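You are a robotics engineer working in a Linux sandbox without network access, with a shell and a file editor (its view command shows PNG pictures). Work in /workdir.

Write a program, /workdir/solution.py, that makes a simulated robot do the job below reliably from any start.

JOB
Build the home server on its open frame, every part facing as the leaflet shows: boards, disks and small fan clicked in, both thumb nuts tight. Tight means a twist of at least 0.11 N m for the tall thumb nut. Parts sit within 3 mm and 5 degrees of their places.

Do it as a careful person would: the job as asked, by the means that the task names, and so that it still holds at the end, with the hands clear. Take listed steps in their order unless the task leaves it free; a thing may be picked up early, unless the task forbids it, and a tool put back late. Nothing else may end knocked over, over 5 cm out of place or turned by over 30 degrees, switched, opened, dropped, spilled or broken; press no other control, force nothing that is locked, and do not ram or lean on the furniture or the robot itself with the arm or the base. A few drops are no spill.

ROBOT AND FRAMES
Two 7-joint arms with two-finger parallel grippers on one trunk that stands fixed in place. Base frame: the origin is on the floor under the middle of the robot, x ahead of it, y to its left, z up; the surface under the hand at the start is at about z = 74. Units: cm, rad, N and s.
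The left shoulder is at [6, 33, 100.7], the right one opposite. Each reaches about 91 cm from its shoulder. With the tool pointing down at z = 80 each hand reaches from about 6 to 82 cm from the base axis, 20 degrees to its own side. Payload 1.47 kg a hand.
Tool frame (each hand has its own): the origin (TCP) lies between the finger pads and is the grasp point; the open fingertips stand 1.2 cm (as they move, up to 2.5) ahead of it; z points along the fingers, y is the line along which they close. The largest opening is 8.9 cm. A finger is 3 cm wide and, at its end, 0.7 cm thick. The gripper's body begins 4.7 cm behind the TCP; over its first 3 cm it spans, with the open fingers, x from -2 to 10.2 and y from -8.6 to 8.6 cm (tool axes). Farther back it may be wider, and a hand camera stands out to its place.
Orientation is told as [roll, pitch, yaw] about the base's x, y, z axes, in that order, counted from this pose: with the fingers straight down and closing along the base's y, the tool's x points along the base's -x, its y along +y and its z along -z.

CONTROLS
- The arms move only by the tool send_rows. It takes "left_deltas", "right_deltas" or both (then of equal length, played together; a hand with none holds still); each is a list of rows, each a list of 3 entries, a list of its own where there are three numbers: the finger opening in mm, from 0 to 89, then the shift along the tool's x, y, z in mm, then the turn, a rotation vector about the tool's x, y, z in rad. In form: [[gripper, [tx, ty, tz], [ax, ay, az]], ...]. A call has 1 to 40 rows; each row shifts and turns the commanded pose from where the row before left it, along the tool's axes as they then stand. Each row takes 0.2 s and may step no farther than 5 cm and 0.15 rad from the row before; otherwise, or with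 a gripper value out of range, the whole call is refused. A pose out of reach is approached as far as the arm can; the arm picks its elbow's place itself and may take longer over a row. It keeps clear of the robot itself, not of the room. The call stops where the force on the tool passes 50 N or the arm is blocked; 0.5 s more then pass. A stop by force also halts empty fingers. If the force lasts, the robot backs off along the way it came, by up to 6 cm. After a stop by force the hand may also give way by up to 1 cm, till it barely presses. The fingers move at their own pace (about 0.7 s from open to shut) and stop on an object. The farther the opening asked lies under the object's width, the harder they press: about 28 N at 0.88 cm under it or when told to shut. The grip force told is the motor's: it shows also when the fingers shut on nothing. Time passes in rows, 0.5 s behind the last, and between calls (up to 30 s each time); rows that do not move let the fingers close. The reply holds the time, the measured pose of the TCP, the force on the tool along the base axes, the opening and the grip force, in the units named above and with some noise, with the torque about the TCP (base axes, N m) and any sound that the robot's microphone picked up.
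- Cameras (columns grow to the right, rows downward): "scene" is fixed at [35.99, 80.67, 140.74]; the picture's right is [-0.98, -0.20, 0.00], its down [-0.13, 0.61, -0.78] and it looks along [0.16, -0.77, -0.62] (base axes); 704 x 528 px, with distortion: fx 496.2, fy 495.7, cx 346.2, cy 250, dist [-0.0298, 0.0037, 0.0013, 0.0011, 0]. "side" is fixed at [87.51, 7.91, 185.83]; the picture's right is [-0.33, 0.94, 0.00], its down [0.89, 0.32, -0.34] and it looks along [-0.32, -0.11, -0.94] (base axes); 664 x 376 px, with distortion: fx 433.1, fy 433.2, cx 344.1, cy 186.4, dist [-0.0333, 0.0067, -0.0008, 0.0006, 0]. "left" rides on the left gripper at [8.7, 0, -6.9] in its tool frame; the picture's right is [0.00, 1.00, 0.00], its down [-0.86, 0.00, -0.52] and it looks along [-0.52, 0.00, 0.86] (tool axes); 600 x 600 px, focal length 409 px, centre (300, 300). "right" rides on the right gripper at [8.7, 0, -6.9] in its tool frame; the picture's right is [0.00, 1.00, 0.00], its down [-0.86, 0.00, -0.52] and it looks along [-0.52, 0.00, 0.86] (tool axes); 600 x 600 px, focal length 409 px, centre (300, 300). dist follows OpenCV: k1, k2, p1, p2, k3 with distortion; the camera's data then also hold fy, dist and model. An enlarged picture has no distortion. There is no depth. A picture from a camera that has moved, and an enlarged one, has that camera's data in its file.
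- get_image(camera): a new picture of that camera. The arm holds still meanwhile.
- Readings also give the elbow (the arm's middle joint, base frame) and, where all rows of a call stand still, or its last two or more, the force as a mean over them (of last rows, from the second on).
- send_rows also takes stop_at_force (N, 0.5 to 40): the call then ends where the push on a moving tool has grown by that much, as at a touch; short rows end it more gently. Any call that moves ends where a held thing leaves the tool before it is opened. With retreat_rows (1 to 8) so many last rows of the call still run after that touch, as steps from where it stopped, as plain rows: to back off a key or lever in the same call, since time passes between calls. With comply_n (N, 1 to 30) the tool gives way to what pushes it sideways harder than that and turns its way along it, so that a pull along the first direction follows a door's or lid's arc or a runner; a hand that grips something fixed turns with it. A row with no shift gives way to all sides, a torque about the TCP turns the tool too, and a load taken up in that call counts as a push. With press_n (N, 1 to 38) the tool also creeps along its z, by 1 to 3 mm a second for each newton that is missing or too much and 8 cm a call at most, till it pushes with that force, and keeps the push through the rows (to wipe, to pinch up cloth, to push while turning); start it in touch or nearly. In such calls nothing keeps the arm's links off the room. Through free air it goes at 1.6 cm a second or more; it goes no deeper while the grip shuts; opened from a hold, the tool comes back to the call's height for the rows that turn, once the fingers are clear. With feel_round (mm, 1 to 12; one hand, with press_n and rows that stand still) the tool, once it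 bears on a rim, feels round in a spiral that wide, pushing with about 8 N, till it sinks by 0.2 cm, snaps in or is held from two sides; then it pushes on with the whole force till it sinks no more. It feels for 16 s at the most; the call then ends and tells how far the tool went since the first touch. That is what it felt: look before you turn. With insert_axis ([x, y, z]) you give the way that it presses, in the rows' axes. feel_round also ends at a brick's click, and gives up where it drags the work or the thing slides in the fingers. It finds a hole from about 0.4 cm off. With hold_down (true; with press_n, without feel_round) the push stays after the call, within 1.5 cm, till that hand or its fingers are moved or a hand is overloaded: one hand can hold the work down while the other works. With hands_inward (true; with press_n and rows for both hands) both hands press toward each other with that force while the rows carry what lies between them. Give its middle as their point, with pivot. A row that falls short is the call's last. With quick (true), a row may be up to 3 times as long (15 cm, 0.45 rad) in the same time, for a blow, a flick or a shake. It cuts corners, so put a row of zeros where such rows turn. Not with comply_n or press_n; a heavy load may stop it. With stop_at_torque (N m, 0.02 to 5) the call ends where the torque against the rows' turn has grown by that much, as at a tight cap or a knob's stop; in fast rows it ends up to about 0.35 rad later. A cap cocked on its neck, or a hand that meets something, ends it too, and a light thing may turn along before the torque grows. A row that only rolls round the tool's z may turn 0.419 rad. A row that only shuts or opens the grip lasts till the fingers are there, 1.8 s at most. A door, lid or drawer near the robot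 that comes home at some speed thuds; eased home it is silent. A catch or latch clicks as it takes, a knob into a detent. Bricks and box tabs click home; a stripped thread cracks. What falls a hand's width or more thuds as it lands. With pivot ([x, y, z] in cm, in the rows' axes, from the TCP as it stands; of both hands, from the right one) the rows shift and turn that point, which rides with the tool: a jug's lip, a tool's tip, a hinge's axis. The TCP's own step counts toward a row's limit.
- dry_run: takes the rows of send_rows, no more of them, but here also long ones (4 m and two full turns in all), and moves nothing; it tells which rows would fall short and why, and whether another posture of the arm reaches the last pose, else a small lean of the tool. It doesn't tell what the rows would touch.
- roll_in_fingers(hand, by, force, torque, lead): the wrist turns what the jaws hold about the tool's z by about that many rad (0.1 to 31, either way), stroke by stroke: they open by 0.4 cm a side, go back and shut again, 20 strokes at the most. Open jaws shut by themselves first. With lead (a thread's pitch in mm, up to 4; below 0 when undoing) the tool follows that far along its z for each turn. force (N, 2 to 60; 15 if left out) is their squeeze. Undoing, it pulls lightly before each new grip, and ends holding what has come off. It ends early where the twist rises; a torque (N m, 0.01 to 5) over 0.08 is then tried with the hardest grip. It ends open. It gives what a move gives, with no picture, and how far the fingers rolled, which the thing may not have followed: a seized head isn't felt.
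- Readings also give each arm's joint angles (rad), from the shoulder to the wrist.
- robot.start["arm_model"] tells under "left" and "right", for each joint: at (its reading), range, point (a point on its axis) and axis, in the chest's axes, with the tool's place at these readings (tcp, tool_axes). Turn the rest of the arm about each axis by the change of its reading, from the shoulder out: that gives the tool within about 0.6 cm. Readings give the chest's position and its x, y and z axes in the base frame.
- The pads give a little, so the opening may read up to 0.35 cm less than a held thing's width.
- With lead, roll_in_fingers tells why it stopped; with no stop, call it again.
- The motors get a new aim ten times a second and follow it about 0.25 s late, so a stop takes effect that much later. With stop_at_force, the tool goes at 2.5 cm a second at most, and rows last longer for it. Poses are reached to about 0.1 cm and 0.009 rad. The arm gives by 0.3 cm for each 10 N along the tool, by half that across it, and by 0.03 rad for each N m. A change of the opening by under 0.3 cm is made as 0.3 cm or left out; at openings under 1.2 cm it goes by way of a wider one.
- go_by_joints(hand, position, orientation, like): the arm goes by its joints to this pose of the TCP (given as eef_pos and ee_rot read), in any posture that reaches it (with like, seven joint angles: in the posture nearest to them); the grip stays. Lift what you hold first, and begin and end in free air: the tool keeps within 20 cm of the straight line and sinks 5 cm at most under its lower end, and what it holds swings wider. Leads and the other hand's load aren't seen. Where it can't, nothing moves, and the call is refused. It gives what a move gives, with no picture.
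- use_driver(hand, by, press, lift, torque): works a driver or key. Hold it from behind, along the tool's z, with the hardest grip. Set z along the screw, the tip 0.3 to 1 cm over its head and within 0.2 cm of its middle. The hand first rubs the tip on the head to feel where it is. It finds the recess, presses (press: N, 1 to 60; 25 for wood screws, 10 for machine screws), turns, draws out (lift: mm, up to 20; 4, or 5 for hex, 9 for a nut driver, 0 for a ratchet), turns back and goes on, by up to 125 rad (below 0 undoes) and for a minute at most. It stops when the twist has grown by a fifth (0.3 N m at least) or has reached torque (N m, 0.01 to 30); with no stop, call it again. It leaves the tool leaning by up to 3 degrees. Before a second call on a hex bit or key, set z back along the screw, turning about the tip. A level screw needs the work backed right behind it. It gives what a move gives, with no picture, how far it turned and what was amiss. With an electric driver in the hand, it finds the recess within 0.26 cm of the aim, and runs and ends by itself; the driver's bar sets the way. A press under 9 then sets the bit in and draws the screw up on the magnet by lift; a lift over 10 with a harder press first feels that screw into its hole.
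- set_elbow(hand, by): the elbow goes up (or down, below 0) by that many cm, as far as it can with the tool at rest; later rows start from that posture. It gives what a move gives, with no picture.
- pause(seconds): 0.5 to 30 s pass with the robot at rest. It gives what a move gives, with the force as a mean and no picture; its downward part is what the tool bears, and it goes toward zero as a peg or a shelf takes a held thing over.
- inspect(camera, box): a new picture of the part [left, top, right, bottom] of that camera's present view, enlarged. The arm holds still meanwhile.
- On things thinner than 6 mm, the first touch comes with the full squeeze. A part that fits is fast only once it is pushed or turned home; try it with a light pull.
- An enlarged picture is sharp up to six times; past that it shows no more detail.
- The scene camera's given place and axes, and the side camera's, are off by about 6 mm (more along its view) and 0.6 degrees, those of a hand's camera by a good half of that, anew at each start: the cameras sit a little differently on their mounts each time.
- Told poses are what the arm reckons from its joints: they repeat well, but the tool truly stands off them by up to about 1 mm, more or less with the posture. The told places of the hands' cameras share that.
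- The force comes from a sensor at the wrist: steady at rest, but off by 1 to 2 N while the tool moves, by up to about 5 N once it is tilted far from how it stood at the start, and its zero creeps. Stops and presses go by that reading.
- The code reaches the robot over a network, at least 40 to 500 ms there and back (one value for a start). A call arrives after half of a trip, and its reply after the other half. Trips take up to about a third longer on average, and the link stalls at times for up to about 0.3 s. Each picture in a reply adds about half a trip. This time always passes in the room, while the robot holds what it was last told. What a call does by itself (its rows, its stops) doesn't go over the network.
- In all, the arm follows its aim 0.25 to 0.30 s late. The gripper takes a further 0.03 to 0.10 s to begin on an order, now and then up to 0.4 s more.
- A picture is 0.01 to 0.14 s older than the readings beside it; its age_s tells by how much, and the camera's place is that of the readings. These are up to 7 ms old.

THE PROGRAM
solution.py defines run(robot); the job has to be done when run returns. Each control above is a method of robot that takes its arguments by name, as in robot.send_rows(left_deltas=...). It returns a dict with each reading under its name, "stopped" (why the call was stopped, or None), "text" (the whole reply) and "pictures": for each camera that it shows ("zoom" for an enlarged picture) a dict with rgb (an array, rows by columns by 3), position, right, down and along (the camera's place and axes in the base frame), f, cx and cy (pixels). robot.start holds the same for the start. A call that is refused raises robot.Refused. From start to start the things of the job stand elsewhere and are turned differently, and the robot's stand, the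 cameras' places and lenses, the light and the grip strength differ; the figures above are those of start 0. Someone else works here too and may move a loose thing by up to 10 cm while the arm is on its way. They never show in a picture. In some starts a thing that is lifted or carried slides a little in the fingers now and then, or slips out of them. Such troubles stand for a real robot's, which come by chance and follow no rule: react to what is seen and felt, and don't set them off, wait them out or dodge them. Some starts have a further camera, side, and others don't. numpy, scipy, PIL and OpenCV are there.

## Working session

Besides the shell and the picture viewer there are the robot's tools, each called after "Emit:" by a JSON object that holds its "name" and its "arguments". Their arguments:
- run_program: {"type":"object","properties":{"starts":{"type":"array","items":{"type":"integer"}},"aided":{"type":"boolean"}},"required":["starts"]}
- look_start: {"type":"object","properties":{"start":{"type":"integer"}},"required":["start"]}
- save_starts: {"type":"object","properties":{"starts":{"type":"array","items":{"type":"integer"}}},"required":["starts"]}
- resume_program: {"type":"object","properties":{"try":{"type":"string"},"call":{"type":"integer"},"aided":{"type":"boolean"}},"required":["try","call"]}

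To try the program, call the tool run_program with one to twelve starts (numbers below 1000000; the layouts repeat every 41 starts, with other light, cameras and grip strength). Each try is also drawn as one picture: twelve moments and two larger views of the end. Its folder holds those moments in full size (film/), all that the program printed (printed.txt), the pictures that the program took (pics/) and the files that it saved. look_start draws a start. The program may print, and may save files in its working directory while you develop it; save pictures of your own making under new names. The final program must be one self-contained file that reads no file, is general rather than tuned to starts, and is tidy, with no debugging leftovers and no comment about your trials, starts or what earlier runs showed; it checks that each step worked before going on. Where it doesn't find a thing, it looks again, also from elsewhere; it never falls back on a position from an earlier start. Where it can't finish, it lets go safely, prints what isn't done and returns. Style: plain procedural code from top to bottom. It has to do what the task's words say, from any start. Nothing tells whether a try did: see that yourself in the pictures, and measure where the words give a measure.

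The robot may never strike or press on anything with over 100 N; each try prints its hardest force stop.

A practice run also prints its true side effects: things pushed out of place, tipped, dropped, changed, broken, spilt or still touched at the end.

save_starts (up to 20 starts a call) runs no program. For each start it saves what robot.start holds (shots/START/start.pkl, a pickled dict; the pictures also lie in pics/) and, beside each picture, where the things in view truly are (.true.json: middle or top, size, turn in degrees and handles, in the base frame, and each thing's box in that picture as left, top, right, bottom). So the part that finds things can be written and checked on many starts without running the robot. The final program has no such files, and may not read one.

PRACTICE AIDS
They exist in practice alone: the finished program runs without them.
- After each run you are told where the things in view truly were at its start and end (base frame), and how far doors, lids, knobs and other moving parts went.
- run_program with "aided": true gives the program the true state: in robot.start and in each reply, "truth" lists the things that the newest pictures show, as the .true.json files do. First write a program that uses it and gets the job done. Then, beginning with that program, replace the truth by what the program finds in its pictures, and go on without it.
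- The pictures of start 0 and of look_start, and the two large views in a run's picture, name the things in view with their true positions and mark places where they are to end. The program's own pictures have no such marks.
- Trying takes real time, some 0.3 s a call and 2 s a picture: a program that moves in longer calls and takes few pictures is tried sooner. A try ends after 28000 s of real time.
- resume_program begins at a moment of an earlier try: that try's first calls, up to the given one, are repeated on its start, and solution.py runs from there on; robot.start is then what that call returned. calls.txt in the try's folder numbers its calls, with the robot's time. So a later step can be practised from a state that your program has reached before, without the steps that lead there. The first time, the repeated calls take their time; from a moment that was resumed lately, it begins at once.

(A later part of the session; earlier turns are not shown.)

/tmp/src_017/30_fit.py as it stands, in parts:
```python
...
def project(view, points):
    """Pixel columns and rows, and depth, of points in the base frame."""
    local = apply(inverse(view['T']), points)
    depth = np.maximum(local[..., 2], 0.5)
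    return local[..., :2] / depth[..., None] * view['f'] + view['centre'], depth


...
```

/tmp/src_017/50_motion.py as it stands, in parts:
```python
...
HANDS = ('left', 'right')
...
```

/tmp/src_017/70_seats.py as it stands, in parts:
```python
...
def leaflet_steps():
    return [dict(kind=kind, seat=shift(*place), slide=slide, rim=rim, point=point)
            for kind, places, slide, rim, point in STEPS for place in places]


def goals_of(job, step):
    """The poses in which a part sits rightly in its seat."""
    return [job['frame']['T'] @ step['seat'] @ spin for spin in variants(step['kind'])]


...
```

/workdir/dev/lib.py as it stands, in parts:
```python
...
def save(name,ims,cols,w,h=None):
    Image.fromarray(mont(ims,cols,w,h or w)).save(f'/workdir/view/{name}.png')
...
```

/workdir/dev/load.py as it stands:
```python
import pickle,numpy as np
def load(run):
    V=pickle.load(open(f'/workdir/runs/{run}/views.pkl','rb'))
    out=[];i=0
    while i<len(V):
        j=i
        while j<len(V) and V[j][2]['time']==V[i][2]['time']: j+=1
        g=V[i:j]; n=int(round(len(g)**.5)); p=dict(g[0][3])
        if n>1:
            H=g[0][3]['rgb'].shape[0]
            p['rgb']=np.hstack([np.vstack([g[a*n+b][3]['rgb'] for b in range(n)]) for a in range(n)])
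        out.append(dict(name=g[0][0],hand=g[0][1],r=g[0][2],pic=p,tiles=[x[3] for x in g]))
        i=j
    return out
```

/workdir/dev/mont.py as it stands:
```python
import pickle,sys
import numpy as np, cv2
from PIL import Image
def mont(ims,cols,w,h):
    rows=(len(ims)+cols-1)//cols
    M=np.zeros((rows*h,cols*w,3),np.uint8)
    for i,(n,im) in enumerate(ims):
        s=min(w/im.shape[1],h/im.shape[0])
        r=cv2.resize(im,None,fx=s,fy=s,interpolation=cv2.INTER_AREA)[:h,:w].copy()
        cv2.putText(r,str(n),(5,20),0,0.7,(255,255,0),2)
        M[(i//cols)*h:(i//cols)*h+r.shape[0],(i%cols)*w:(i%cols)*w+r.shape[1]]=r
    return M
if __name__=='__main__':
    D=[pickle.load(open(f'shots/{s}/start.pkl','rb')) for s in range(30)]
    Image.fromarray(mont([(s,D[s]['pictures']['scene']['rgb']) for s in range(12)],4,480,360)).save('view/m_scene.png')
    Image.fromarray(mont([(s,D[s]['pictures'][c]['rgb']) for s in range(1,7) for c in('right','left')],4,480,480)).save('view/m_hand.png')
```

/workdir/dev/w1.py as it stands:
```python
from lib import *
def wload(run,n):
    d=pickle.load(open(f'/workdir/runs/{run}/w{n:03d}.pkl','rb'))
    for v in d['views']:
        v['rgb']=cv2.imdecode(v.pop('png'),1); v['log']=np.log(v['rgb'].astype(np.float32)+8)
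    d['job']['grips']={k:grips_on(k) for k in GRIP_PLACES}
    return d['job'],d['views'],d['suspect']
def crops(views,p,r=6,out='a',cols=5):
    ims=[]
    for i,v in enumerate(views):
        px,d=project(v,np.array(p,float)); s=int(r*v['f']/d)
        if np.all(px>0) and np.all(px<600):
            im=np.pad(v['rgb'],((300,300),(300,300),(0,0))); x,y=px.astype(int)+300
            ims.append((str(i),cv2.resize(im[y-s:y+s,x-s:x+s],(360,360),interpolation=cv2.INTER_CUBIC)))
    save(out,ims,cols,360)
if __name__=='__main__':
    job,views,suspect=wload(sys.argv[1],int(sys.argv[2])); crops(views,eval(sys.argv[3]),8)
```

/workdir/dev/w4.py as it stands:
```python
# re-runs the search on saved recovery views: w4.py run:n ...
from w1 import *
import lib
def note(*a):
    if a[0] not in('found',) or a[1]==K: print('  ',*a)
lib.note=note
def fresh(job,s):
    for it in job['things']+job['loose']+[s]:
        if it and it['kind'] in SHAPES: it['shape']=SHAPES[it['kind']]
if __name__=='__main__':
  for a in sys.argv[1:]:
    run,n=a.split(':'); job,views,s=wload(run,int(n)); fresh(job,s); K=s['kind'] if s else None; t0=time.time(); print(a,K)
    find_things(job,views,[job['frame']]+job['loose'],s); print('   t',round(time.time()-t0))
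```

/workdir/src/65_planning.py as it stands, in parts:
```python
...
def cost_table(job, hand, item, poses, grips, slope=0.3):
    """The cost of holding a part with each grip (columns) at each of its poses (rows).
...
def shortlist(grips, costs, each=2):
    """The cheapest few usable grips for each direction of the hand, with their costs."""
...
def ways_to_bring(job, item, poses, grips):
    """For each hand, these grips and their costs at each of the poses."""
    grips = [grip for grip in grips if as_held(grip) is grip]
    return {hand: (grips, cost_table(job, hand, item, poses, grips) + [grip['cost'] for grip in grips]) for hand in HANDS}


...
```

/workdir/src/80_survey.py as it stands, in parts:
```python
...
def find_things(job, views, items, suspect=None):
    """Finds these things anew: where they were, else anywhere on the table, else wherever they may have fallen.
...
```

```bash
cd /workdir && f() { awk -v a=$2 -v b=$3 '$1>=a && $1<=b' runs/018_start$1/log.txt | grep -v "strange\|  two\|side\|server" | grep -v "found" | cut -c1-220;  awk -v a=$2 -v b=$3 '$1>=a && $1<=b' runs/018_start$1/log.txt | grep "found $4"; echo; }; f 11 244 330 memory; f 11 480 560 nut; f 21 80 168 proc; f 21 665 756 large; f 22 543 675 card
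```

```text
244 487 CHECKPOINT
244 487 plan memory 2.4 ('right', array([ 0., -0., -1.]), array([ 0.  , -1.2 ,  4.95]), 0.7, array([51.94, 10.11, 75.86]), array([0., 0., 1.]))
247 491 see memory 0.73 36 3 [ 35.66 -14.47  76.3 ] yaw 97.8 tilt 0.0 moved (-0.59 -0.11 0.00 | 0.0 0.0 -0.3)
250 498 grip memory 0.7 0.68
251 498 in hand memory 44 (-0.01 0.03 0.00 | -0.1 0.0 0.4) 0.68
254 504 DROP swing memory [42.26 -7.1  88.54]
256 507 TROUBLE memory the memory slipped out of the fingers
293 563    TRUE ([52.0, 12.5, 77.6], -93.0, 0) ([42.8, -5.9, 74.3], -91.0, 90)
293 563 MISSED cooler 0.09 [38.95 47.87 75.77] yaw 93.3 tilt 0.0 False
293 563    level 0.71 askew 0.72 [0.52 0.52 0.71 0.71]
293 563 plan memory inf
293 563 TROUBLE memory there is no way to take hold of the memory
328 650    TRUE ([52.0, 12.5, 77.6], -93.0, 0) ([42.8, -5.9, 74.3], -91.0, 90)
328 650    level 0.73 askew 0.74 [0.54 0.54 0.73 0.73]
328 650 plan memory inf
328 650 TROUBLE memory there is no way to take hold of the memory
293 563 found memory 0.71 [42.83 -5.73 74.35] yaw 174.3 tilt 90.0 False
328 650 found memory 0.73 [42.85 -5.76 74.35] yaw 163.1 tilt 90.0 False

480 982 grip nut 1.64 1.69
481 982 in hand nut 42 (-0.07 0.03 0.01 | -0.1 -0.3 -0.0) 1.69
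485 990 DROP seat nut [49.17 18.27 83.95]
487 993 TROUBLE nut the nut slipped out of the fingers
523 1054    TRUE ([49.0, 18.2, 80.0], -34.0, 0) ([46.1, 33.0, 74.8], 79.0, 89)
523 1054    level 0.50 askew 0.52 [0.5  0.5  0.51 0.51 0.51 0.51 0.5  0.5 ]
523 1054 plan nut inf
523 1054 TROUBLE nut there is no way to take hold of the nut
559 1150    TRUE ([49.0, 18.2, 80.0], -34.0, 0) ([46.1, 33.0, 74.8], 79.0, 89)
559 1150    level 0.54 askew 0.49 [0.53 0.53 0.54 0.54 0.54 0.54 0.53 0.53]
559 1150 plan nut inf
559 1150 TROUBLE nut there is no way to take hold of the nut
523 1054 found nut 0.76 [46.04 33.04 74.82] yaw 79.7 tilt 90.0 False
523 1054 found nut 0.51 [76.42 25.36 74.82] yaw -85.9 tilt 90.0 False
559 1150 found nut 0.7 [46.03 33.03 74.82] yaw 79.0 tilt 90.0 False
559 1150 found nut 0.53 [83.14 24.92 74.82] yaw 94.0 tilt 90.0 False

80 172 CHECKPOINT
80 172 plan processor 5.3 ('left', array([-0.  , -0.5 , -0.87]), array([0.  , 0.27, 3.16]), 3.9, array([54.95, 12.68, 76.22]), array([ 0., -0.,  1.]))
84 178 see processor 0.89 119 1 [32.38 26.47 75.35] yaw -77.3 tilt 0.0 moved (0.01 -0.02 -0.00 | -0.0 0.0 0.4)
89 188 grip processor 3.9 4.01
90 188 in hand processor 71 (0.05 0.01 0.00 | 0.0 0.0 -0.0) 4.01
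93 194 DROP swing processor [50.28 17.43 86.55]
95 198 TROUBLE processor the processor slipped out of the fingers
131 263    TRUE ([50.9, 15.6, 76.9], 63.0, 19)
131 263    level 0.47 askew 0.60 [0.17 0.17 0.53 0.6  0.51 0.51 0.17 0.17]
131 263 plan processor inf
131 263 TROUBLE processor there is no way to take hold of the processor
167 365    TRUE ([50.9, 15.6, 76.9], 63.0, 19)
167 365    level 0.44 askew 0.61 [0.18 0.18 0.54 0.61 0.53 0.53 0.18 0.18]
167 365 plan processor inf
167 365 TROUBLE processor there is no way to take hold of the processor
131 263 found processor 0.6 [50.94 15.69 77.05] yaw 63.1 tilt 22.3 True
167 365 found processor 0.61 [50.95 15.66 77.02] yaw 63.5 tilt 23.5 True

665 1440 SEATED power supply 0.89 118 (-0.01 0.00 -0.03 | 0.0 0.2 -0.1)
665 1440 CHECKPOINT
665 1440 plan large fan 0.9 ('right', array([ 0.5 , -0.  , -0.87]), array([-0.31,  0.  ,  8.36]), 2.5, array([64.47, 16.22, 74.8 ]), array([0., 0., 1.]))
667 1443 see large fan 1.0 120 1 [ 63.39 -30.06  78.  ] yaw 64.9 tilt 0.1 moved (0.00 -0.03 -0.00 | -0.0 0.0 0.1)
672 1452 grip large fan 2.5 2.49
673 1452 in hand large fan 63 (-0.05 0.01 0.01 | 0.1 -0.0 -0.0) 2.49
676 1459 DROP swing large fan [66.75 10.49 88.89]
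678 1464 TROUBLE large fan the large fan slipped out of the fingers
715 1532    TRUE ([52.3, -31.8, 78.0], -120.0, 90) ([69.3, 11.3, 77.7], -94.0, 45)
715 1532    level 0.33 askew 0.40 [0.4 0.4 0.4 0.4 0.4 0.4 0.4 0.4]
715 1532 plan large fan 0.8 ('left', array([-0.  , -0.26, -0.97]), array([ 0.  , -0.12,  7.3 ]), 8.0, array([64.47, 16.27, 74.8 ]), array([0., 0., 1.]))
717 1569 see large fan 0.28 112 5 [68.32 11.47 78.59] yaw 90.0 tilt 14.7 moved (0.21 0.12 -0.03 | -0.2 -0.1 0.7)
717 1569 TROUBLE large fan the large fan is not where it was
753 1643    TRUE ([52.3, -31.8, 78.0], -120.0, 90) ([69.3, 11.3, 77.7], -94.0, 45)
753 1643    level 0.32 askew 0.41 [0.41 0.41 0.41 0.41 0.41 0.41 0.41 0.41]
753 1643 plan large fan 0.6 ('left', array([-0.  , -0.26, -0.97]), array([ 0.  , -0.12,  7.3 ]), 8.0, array([64.48, 16.27, 74.8 ]), array([0., 0., 1.]))
755 1680 see large fan 0.31 116 5 [68.59 11.35 78.4 ] yaw 99.8 tilt 12.3 moved (0.08 0.17 0.02 | -0.6 0.4 1.1)
755 1680 TROUBLE large fan the large fan is not where it was
715 1532 found large fan 0.75 [ 52.18 -31.8   78.  ] yaw 59.5 tilt 0.0 False
715 1532 found large fan 0.4 [68.11 11.32 78.62] yaw 89.4 tilt 14.8 True
753 1643 found large fan 0.8 [ 52.21 -31.83  78.  ] yaw 59.3 tilt 0.0 False
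753 1643 found large fan 0.41 [68.48 11.12 78.38] yaw 98.8 tilt 12.2 True

543 1304 CHECKPOINT
543 1304 plan card 11.5 ('right', array([-0.5 , -0.87,  0.  ]), array([-1.05,  2.25,  2.8 ]), 5.6, array([37. ,  3.3, 78.6]), array([1., 0., 0.]))
548 1314 see card 0.93 255 1 [65.67 -6.46 74.76] yaw -108.9 tilt 90.2 moved (0.00 0.05 -0.04 | 0.1 1.0 0.3)
551 1320 grip card 5.6 5.6
552 1320 in hand card 182 (-0.02 -0.01 0.00 | 0.1 -0.1 -0.1) 5.6
553 1324 DROP lift card [65.57 -6.44 81.66]
555 1327 TROUBLE card the card slipped out of the fingers
591 1381    TRUE ([68.3, -5.4, 74.7], -74.0, 90)
591 1381    level 0.75 askew 0.77 [0.45 0.   0.55 0.77]
591 1381 plan card 11.8 ('right', array([-0.5 , -0.87,  0.  ]), array([-1.05,  2.25,  2.8 ]), 5.6, array([37. ,  3.3, 78.6]), array([1., 0., 0.]))
594 1418 see card 0.95 255 1 [68.32 -5.45 74.7 ] yaw -73.6 tilt 90.3 moved (-0.00 -0.01 -0.02 | -0.2 0.6 0.0)
599 1426 grip card 5.6 5.6
600 1426 in hand card 179 (0.02 -0.01 -0.02 | 0.2 -0.5 0.2) 5.6
607 1437 in hand card 151 (-0.01 -0.00 0.00 | 0.1 -0.1 0.0) 5.6
609 1441 down card (0.04 -0.01 0.11 | 0.0 0.0 0.0) [-0.3 -0.3  0.8]
611 1445 plan card 10.4 ('left', array([-1.,  0.,  0.]), array([5.06, 0.  , 2.8 ]), 5.6, array([56.2, 30.3, 78.6]), array([1., 0., 0.]))
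618 1461 see card 1.0 251 1 [37.11 -0.03 78.55] yaw -15.6 tilt 90.0 moved (0.10 -0.02 0.00 | 0.0 0.0 -0.5)
622 1469 grip card 5.6 5.57
623 1469 in hand card 231 (0.01 0.01 -0.01 | 0.1 -0.1 -0.1) 5.57
628 1478 in hand card 230 (0.01 -0.00 -0.01 | -0.0 -0.0 0.1) 5.57
630 1482 down card (0.05 -0.03 0.02 | -0.1 0.1 -0.2) [-0.3  0.1 -0.3]
632 1486 plan card 13.4 ('left', array([-1.,  0.,  0.]), array([5.06, 0.  , 2.8 ]), 5.6, array([56.2, 30.3, 78.6]), array([1., 0., 0.]))
634 1489 see card 1.0 250 1 [56.24 33.58 78.55] yaw 136.6 tilt 90.1 moved (-0.01 0.01 0.00 | -0.0 -0.2 0.2)
637 1495 grip card 5.6 5.0
638 1495 in hand card 214 (0.05 0.11 0.02 | 0.2 -0.6 -0.0) 5.0
638 1495   SLID (0.10 0.12 -0.03 | 1.0 -1.1 0.5)
641 1499 in hand card 203 (-0.02 0.03 0.03 | 0.5 0.1 0.3) 5.0
643 1504 down card (0.00 -0.02 0.04 | 0.2 0.1 -0.1) [-0.6 -0.2  0.1]
645 1507 plan card 16.4 ('left', array([-1.,  0.,  0.]), array([5.06, 0.  , 2.8 ]), 5.6, array([56.2, 30.3, 78.6]), array([1., 0., 0.]))
647 1510 see card 0.99 251 1 [56.17 33.5  78.56] yaw 152.8 tilt 90.1 moved (-0.01 -0.07 0.02 | -0.2 -0.2 0.5)
651 1518 grip card 5.6 5.04
652 1518 in hand card 215 (0.04 0.03 0.01 | 0.3 -0.3 -0.4) 5.04
652 1518   SLID (0.16 0.02 -0.05 | 1.7 -1.3 0.0)
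655 1522 in hand card 201 (-0.02 0.04 0.05 | 0.7 0.1 0.3) 5.04
657 1526 down card (0.06 -0.03 0.11 | -0.2 -0.2 0.1) [-0.3  0.3  0. ]
659 1530 plan card 19.4 ('left', array([-1.,  0.,  0.]), array([5.06, 0.  , 2.8 ]), 5.6, array([56.2, 30.3, 78.6]), array([1., 0., 0.]))
661 1533 see card 1.0 250 1 [56.15 33.47 78.54] yaw 142.4 tilt 90.1 moved (-0.11 -0.10 -0.00 | 0.1 0.0 -0.1)
665 1541 grip card 5.6 5.53
666 1541 in hand card 229 (0.03 0.05 0.02 | -0.0 -0.9 -0.2) 5.53
669 1545 in hand card 229 (-0.00 0.00 0.01 | 0.0 -0.0 0.1) 5.53
671 1550 down card (-0.01 -0.04 -0.02 | -0.1 0.1 -0.2) [-0.5  0.   0. ]
673 1553 TROUBLE card the card cannot be brought to its place
591 1381 found card 0.77 [68.32 -5.44 74.68] yaw -73.6 tilt 90.9 True
```

```bash
cd /workdir && cat dev/p1.py dev/p3.py; cat > /tmp/a.py <<'E'
import sys; sys.path.insert(0,'/workdir/dev')
from w4 import *
job,views,s=wload('018_start22',710 if 0 else int(sorted(glob.glob('runs/018_start22/w[0-9]*.pkl'))[0][-7:-4]))
print(sorted(glob.glob('runs/018_start22/w[0-9]*.pkl')))
E
python3 /tmp/a.py
```

```text
from lib import *
from fake import Fake
def offline_job(s):
    job=begin(Fake(s)); W=true_things(s)
    fr=job['frame']=[w for w in W if w['kind']=='frame'][0]
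    x0=min(middle_of(w)[0] for w in W)
    set_bounds(job,max(x0-5,fr['T'][0,3]-26),-70,75); rows,cols=table_area(job)
    job['bare']=(rows[:,None]>job['table'][0])&(np.abs(cols)<55)[None]
    for w in W:
        if w['kind']=='board': w['T'][2,3]=max(w['T'][2,3],74)
        if w['kind']=='card' and w['T'][2,2]<.5: w['T'][2,3]=74.72
    job['things']=W; job['loose']=[w for w in W if w is not fr]; return job,fr
def route_of(job,item,step):
    out=''
    for leg in range(5):
        level_nut(item); goals=goals_of(job,step)
        try: legs=plan(job,item,goals,REGRIP*(1+leg))
        except Trouble: return out+':FAIL'
        out+=':'
        for hand,grip,T in legs:
            l1=np.degrees(np.arccos(-(item['T']@grip['T'])[2,2]*.99999)); l2=np.degrees(np.arccos(-(T@as_held(grip)['T'])[2,2]*.99999))
            out+=f"{hand[0].upper()}{'t' if grip.get('then') else ''}"+(f"{l1:.0f}/{l2:.0f}" if max(l1,l2)>3 else '')
            item['T']=T
        if among(T,goals): return out
    return out+':LONG'
if __name__=='__main__':
  for s in map(int,sys.argv[1:]):
    job,fr=offline_job(s); out=f'{s:2d}'; t0=time.time()
    for step in leaflet_steps():
        item=[w for w in job['loose'] if w['kind']==step['kind']][0]; job['loose']=without(job['loose'],item)
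        out+=' '+step['kind'][:3]
        if step['kind']=='nut':
            p=goals_of(job,step)[0][:3,3]; out+='[%.1f]'%np.linalg.norm((job[nearer_hand(job,p)]['model']['points'][0]-p)[:2])
        out+=route_of(job,item,step); item['T']=goals_of(job,step)[0]
    print(out,round(time.time()-t0),flush=True)
from p1 import *
rng=np.random.default_rng(1)
for s in map(int,sys.argv[1:]):
  for kind,R in [('memory',ON_LEFT),('disk',ON_RIGHT),('processor',UPSIDE_DOWN),('small fan',UPSIDE_DOWN),('cooler',ON_LEFT),('cooler',UPSIDE_DOWN),('power supply',ON_LEFT),('large fan',ON_FACE),('nut',UPSIDE_DOWN)]:
    job,fr=offline_job(s); t0=time.time()
    for step in leaflet_steps():
        item=[w for w in job['loose'] if w['kind']==step['kind']][0]; job['loose']=without(job['loose'],item)
        if step['kind']==kind: break
        item['T']=goals_of(job,step)[0]
    while True:
        item['T']=shift(rng.uniform(job['table'][0]+5,68),rng.uniform(-45,45),0)@turn(0,0,rng.uniform(0,6.3))@resting(kind,R)
        if clearance(item['shape'],item['T'],without(job['things'],item))[0]>1.5: break
    p=middle_of(item)
    print(s,kind,p.round(),route_of(job,item,step),round(time.time()-t0),flush=True)
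['runs/018_start22/w054.pkl', 'runs/018_start22/w1123.pkl', 'runs/018_start22/w161.pkl', 'runs/018_start22/w305.pkl', 'runs/018_start22/w368.pkl', 'runs/018_start22/w462.pkl', 'runs/018_start22/w591.pkl', 'runs/018_start22/w710.pkl', 'runs/018_start22/w815.pkl', 'runs/018_start22/w940.pkl']
```

```bash
cd /workdir && cat > /tmp/a.py <<'E'
import sys; sys.path.insert(0,'/workdir/dev')
from w4 import *
job,views,s=wload('018_start22',710); fresh(job,s); job['now']={h+'_gripper_width':8.9 for h in HANDS}
import lib; lib.note=lambda *a:None
find_things(job,views,[job['frame']]+job['loose'],s)
step=[x for x in leaflet_steps() if x['kind']=='card'][0]; goals=goals_of(job,step); item=s
print(item['T'],goals[0])
seatings = ways_to_bring(job, item, goals, job['grips']['card'])
for hand,(grips,table) in seatings.items():
    g,c=shortlist(grips,table.min(0),1)
    here=cost_table(job,hand,item,[item['T']],g)[0]
    for a,b,h in zip(g,c,here): print(hand,a['T'][:3,2],a['T'][:3,1],a['T'][:3,3],a['down'],round(b,2),round(h,2),(item['T'][:3,:3]@a['down'])[2].round(2))
E
python3 /tmp/a.py
```

```text
[[ 0.006  1.     0.01  56.229]
 [ 0.002 -0.01   1.    30.287]
 [ 1.    -0.006 -0.002 78.632]
 [ 0.     0.     0.     1.   ]] [[-0.999 -0.048 -0.    59.406]
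 [ 0.048 -0.999 -0.    24.523]
 [-0.    -0.     1.    75.86 ]
 [ 0.     0.     0.     1.   ]]
left [-0.  0. -1.] [0. 1. 0.] [0.3   0.    6.093] [-0. -0. -1.] 0.01 inf 0.0
left [ 0.259 -0.    -0.966] [0. 1. 0.] [0.174 0.    6.422] [-0. -0. -1.] 0.15 inf 0.0
left [-0.259  0.    -0.966] [0. 1. 0.] [0.426 0.    6.422] [-0. -0. -1.] 0.22 inf 0.0
left [ 0.  0. -1.] [-0. -1. -0.] [0.3   0.    6.093] [-0. -0. -1.] 0.46 inf 0.0
left [ 0.259  0.    -0.966] [-0. -1. -0.] [0.174 0.    6.422] [-0. -0. -1.] 0.61 inf 0.0
left [-0.259 -0.    -0.966] [-0. -1. -0.] [0.426 0.    6.422] [-0. -0. -1.] 0.67 inf 0.0
left [ 0.5   -0.    -0.866] [0. 1. 0.] [-0.016  0.     6.559] [-0. -0. -1.] 0.72 inf 0.0
left [ 0.5    0.    -0.866] [-0. -1. -0.] [-0.016  0.     6.559] [-0. -0. -1.] 1.18 inf 0.0
left [-0.5    0.    -0.866] [0. 1. 0.] [-0.584  0.     6.559] [-0. -0. -1.] 2.82 inf 0.0
left [-0.5   -0.    -0.866] [-0. -1. -0.] [-0.584  0.     6.559] [-0. -0. -1.] 3.03 1.36 0.0
right [-0.5   -0.    -0.866] [-0. -1. -0.] [0.616 0.    6.559] [-0. -0. -1.] 3.74 inf 0.0
right [-0.5    0.    -0.866] [0. 1. 0.] [0.616 0.    6.559] [-0. -0. -1.] 3.74 inf 0.0
right [-0.707 -0.    -0.707] [-0. -1. -0.] [-0.269  0.     6.494] [-0. -0. -1.] 6.47 inf 0.0
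right [-0.707  0.    -0.707] [0. 1. 0.] [-0.269  0.     6.494] [-0. -0. -1.] 6.47 inf 0.0
```

```bash
cd /workdir && cat > dev/w5.py <<'E'
# re-finds and plans on saved recovery views: w5.py run:n ...
from w4 import *
import lib
def prep(a,quiet=True):
    run,n=a.split(':'); job,views,s=wload(run,int(n)); fresh(job,s); job['now']={h+'_gripper_width':8.9 for h in HANDS}
    lib.note=(lambda *a:None) if quiet else (lambda *a: print('  ',*a) if a[0]!='found' or a[1]==s['kind'] else 0)
    find_things(job,views,[job['frame']]+job['loose'],s)
    steps=[x for x in leaflet_steps() if x['kind']==s['kind']]
    step=steps[len([m for m in job['frame']['mounted'] if m['kind']==s['kind']])]
    return job,views,s,step
def tile(views,p,r,n=5,size=300):
    ims=[]
    for i,v in list(enumerate(views))[::-1]:
        px,d=project(v,np.array(p,float)); s=min(int(r*v['f']/d),290)
        if np.all(px>0) and np.all(px<600) and len(ims)<n:
            im=np.pad(v['rgb'],((300,300),(300,300),(0,0))); x,y=px.astype(int)+300
            ims.append((str(i),cv2.resize(im[y-s:y+s,x-s:x+s],(size,size),interpolation=cv2.INTER_CUBIC)))
    return ims+[('',np.zeros((size,size,3),np.uint8))]*(n-len(ims))
E
cat > /tmp/a.py <<'E'
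import sys; sys.path.insert(0,'/workdir/dev')
from w5 import *
ims=[]
for a,p,r in (('018_start11:293',(42.8,-5.9,74.3),9),('018_start11:523',(49,18.2,80),5),('018_start21:131',(50.9,15.6,76.9),6),('018_start21:715',(69.3,11.3,77.7),9)):
    run,n=a.split(':'); job,views,s=wload(run,int(n)); ims+=tile(views,p,r)
save('a',ims,5,300)
E
python3 /tmp/a.py
```

```text
(no output)
```

View /workdir/view/a.png

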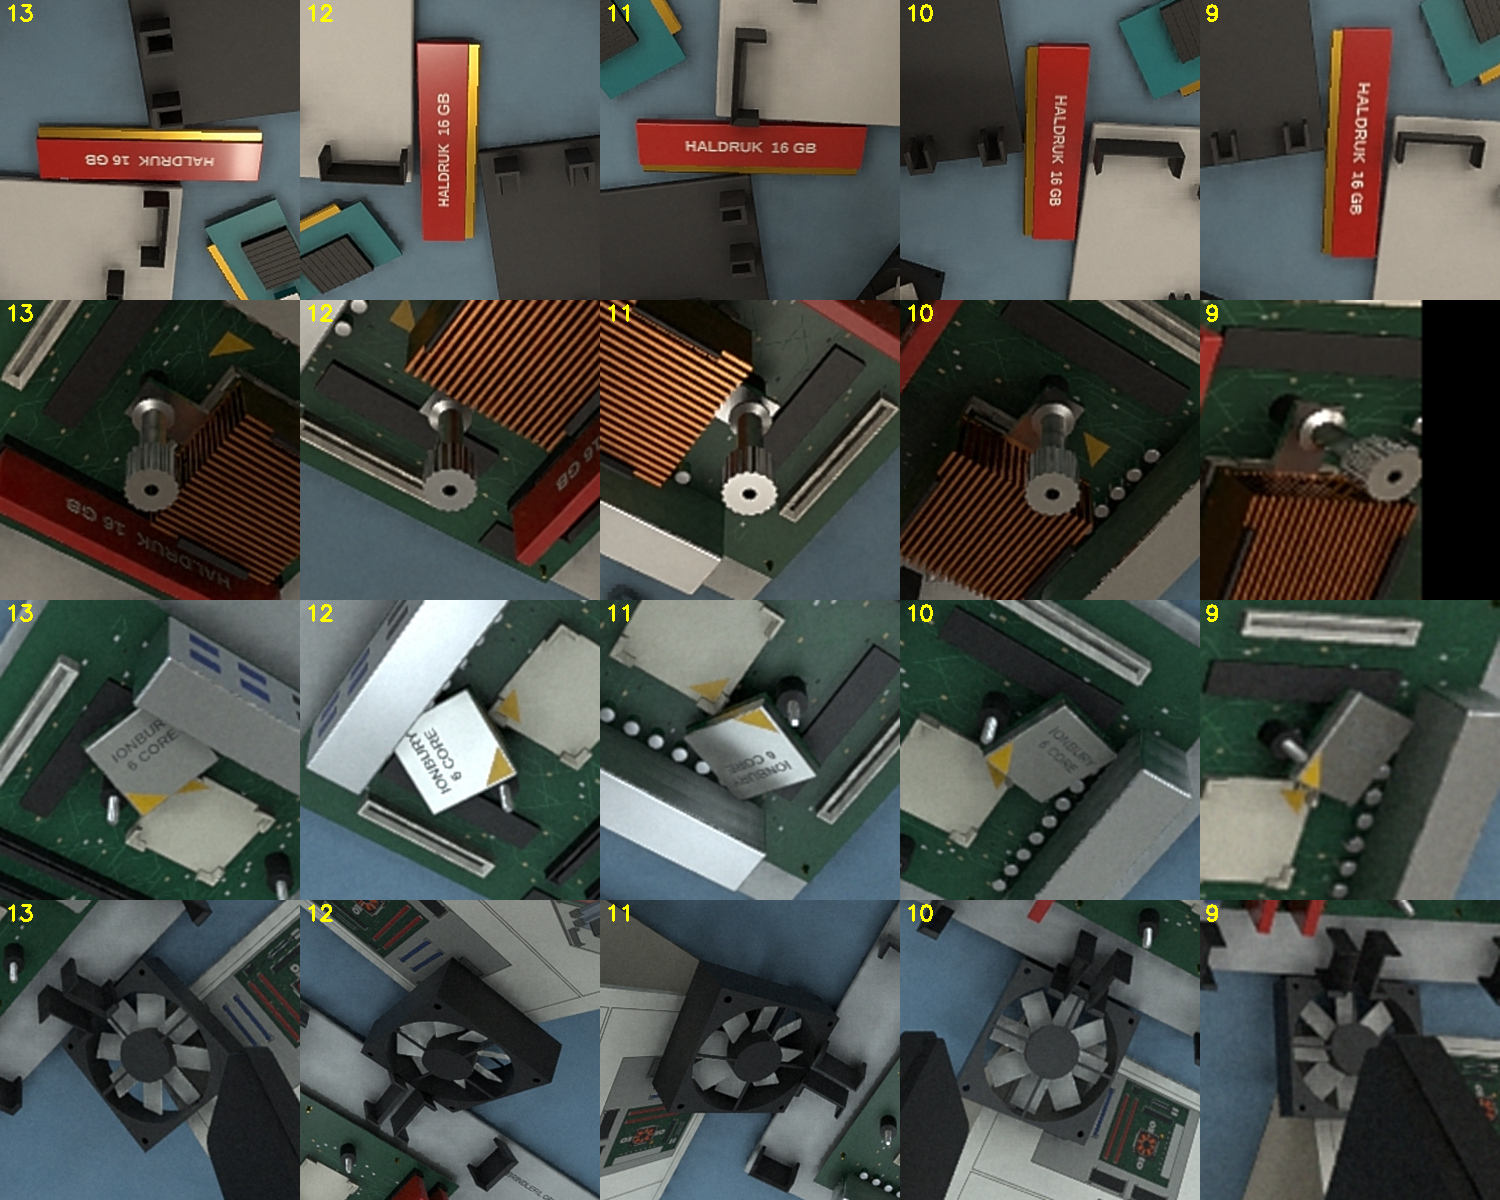

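```bash
cd /workdir && cp -r src /tmp/src_018 && cat dev/f1.py dev/fake.py | head -120
```

```text
# runs the built dev program on the stand-in, with perception stubbed.  usage: f1.py start[:kind:REST]
import os; os.makedirs('/tmp/f%d'%os.getpid(),exist_ok=True); os.chdir('/tmp/f%d'%os.getpid())
import sys; sys.path.insert(0,'/workdir/dev')
from p1 import offline_job,Fake,np
G={}; exec(compile(open('/workdir/solution.py').read(),'solution.py','exec'),G)
for a in sys.argv[1:]:
    n,*lying=a.split(':'); n=int(n)
    oj,fr=offline_job(n)
    if lying:
        it=[w for w in oj['loose'] if w['kind']==lying[0]][0]; it['T']=G['shift'](62,45,0)@G['resting'](lying[0],G[lying[1]])
    class F(Fake):
        def send_rows(s,**k):
            job=G['JOB']
            if k.get('stop_at_force') in(5,4) and len(k.get('left_deltas',k.get('right_deltas')))>7:
                for h in('left','right'):
                    if h+'_deltas' in k and abs(np.linalg.norm(k[h+'_deltas'][0][1])-1.3)<.25: k[h+'_deltas']=k[h+'_deltas'][:-4]
            r=Fake.send_rows(s,**k)
            for h in('left','right'):
                if job[h]['held']: s.r[h+'_gripper_width']=r[h+'_gripper_width']=job[h]['width']
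                elif G.get('W') and G['W'][0]==h: s.r[h+'_gripper_width']=r[h+'_gripper_width']=max(r[h+'_gripper_width'],G['W'][1])
            if len(k)==1 and len(list(k.values())[0])==4 and list(k.values())[0][0][0]==0: r['text']='heard: snap'
            return r
    def stock(job): job.update({k:oj[k] for k in('things','bare','table','bounds','loose','frame')}); G['JOB']=job
    def fit(item,*a,**k): item['seen']=99; return 1.0
    th=G.setdefault('th',G['take_hold'])
    def hold(job,hand,item,grip,*ap):
        G['W']=(hand,G['as_held'](grip)['width']); th(job,hand,item,grip,*ap); G['W']=None
    G.update(take_stock=stock,fit=fit,take_hold=hold,snap=lambda *a:0,find_things=lambda *a:0,keep_views=lambda *a:0)
    G['run'](F(n)); os.system('grep -E "TROUBLE|PULL" log.txt; tail -1 log.txt; rm log.txt')
# kinematic stand-in for the robot, to catch slips in the code before a real try
from lib import *
class Fake:
    class Refused(Exception): pass
    def __init__(s,n):
        s.start=start_of(n); s.start['truth']=truth(n); s.r=dict(s.start); s.m={h:arm_model(s.start,h) for h in HANDS}; s.n=0
        s.cam={h:inverse(s.tool(h))@camera_pose(s.start['pictures'][h]) for h in HANDS}
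    def tool(s,h): return pose(s.r[h+'_eef_pos'],Rotation.from_euler('xyz',s.r[h+'_ee_rot']).as_matrix()@TOOL_DOWN)
    def _set(s,h,T,q):
        q,ok=postures(s.m[h],[T],q)
        if not ok[0]: print('FAKE unreachable',h,T[:3,3],q)
        s.r[h+'_eef_pos']=list(T[:3,3]); s.r[h+'_ee_rot']=list(Rotation.from_matrix(T[:3,:3]@TOOL_DOWN).as_euler('xyz')); s.r[h+'_joint angles']=list(q[0])
    def send_rows(s,**k):
        for h in HANDS:
            for g,t,a in k.get(h+'_deltas',[]):
                assert np.linalg.norm(t)<=50 and np.linalg.norm(a)<=0.15,(t,a)
                s._set(h,s.tool(h)@pose(np.array(t)/10,turn(*a)[:3,:3]),np.array(s.r[h+'_joint angles'])); s.r[h+'_gripper_width']=g/10; s.r['time']+=.2
        s.r['time']+=.5; return dict(s.r,text='',stopped=None)
    def go_by_joints(s,hand,position,orientation,like):
        s._set(hand,pose(position,Rotation.from_euler('xyz',orientation).as_matrix()@TOOL_DOWN),np.array(like)); s.r['time']+=2; return dict(s.r,text='',stopped=None)
    def pause(s,seconds): return dict(s.r,text='',stopped=None)
    def roll_in_fingers(s,**k): return dict(s.r,text='',stopped='torque')
    def get_image(s,camera):
        T=s.tool(camera)@s.cam[camera]; p=dict(s.start['pictures'][camera],position=T[:3,3],right=T[:3,0],down=T[:3,1],along=T[:3,2])
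        return dict(pictures={camera:p,'zoom':p},text='')
    def inspect(s,camera,box): return s.get_image(camera)
```

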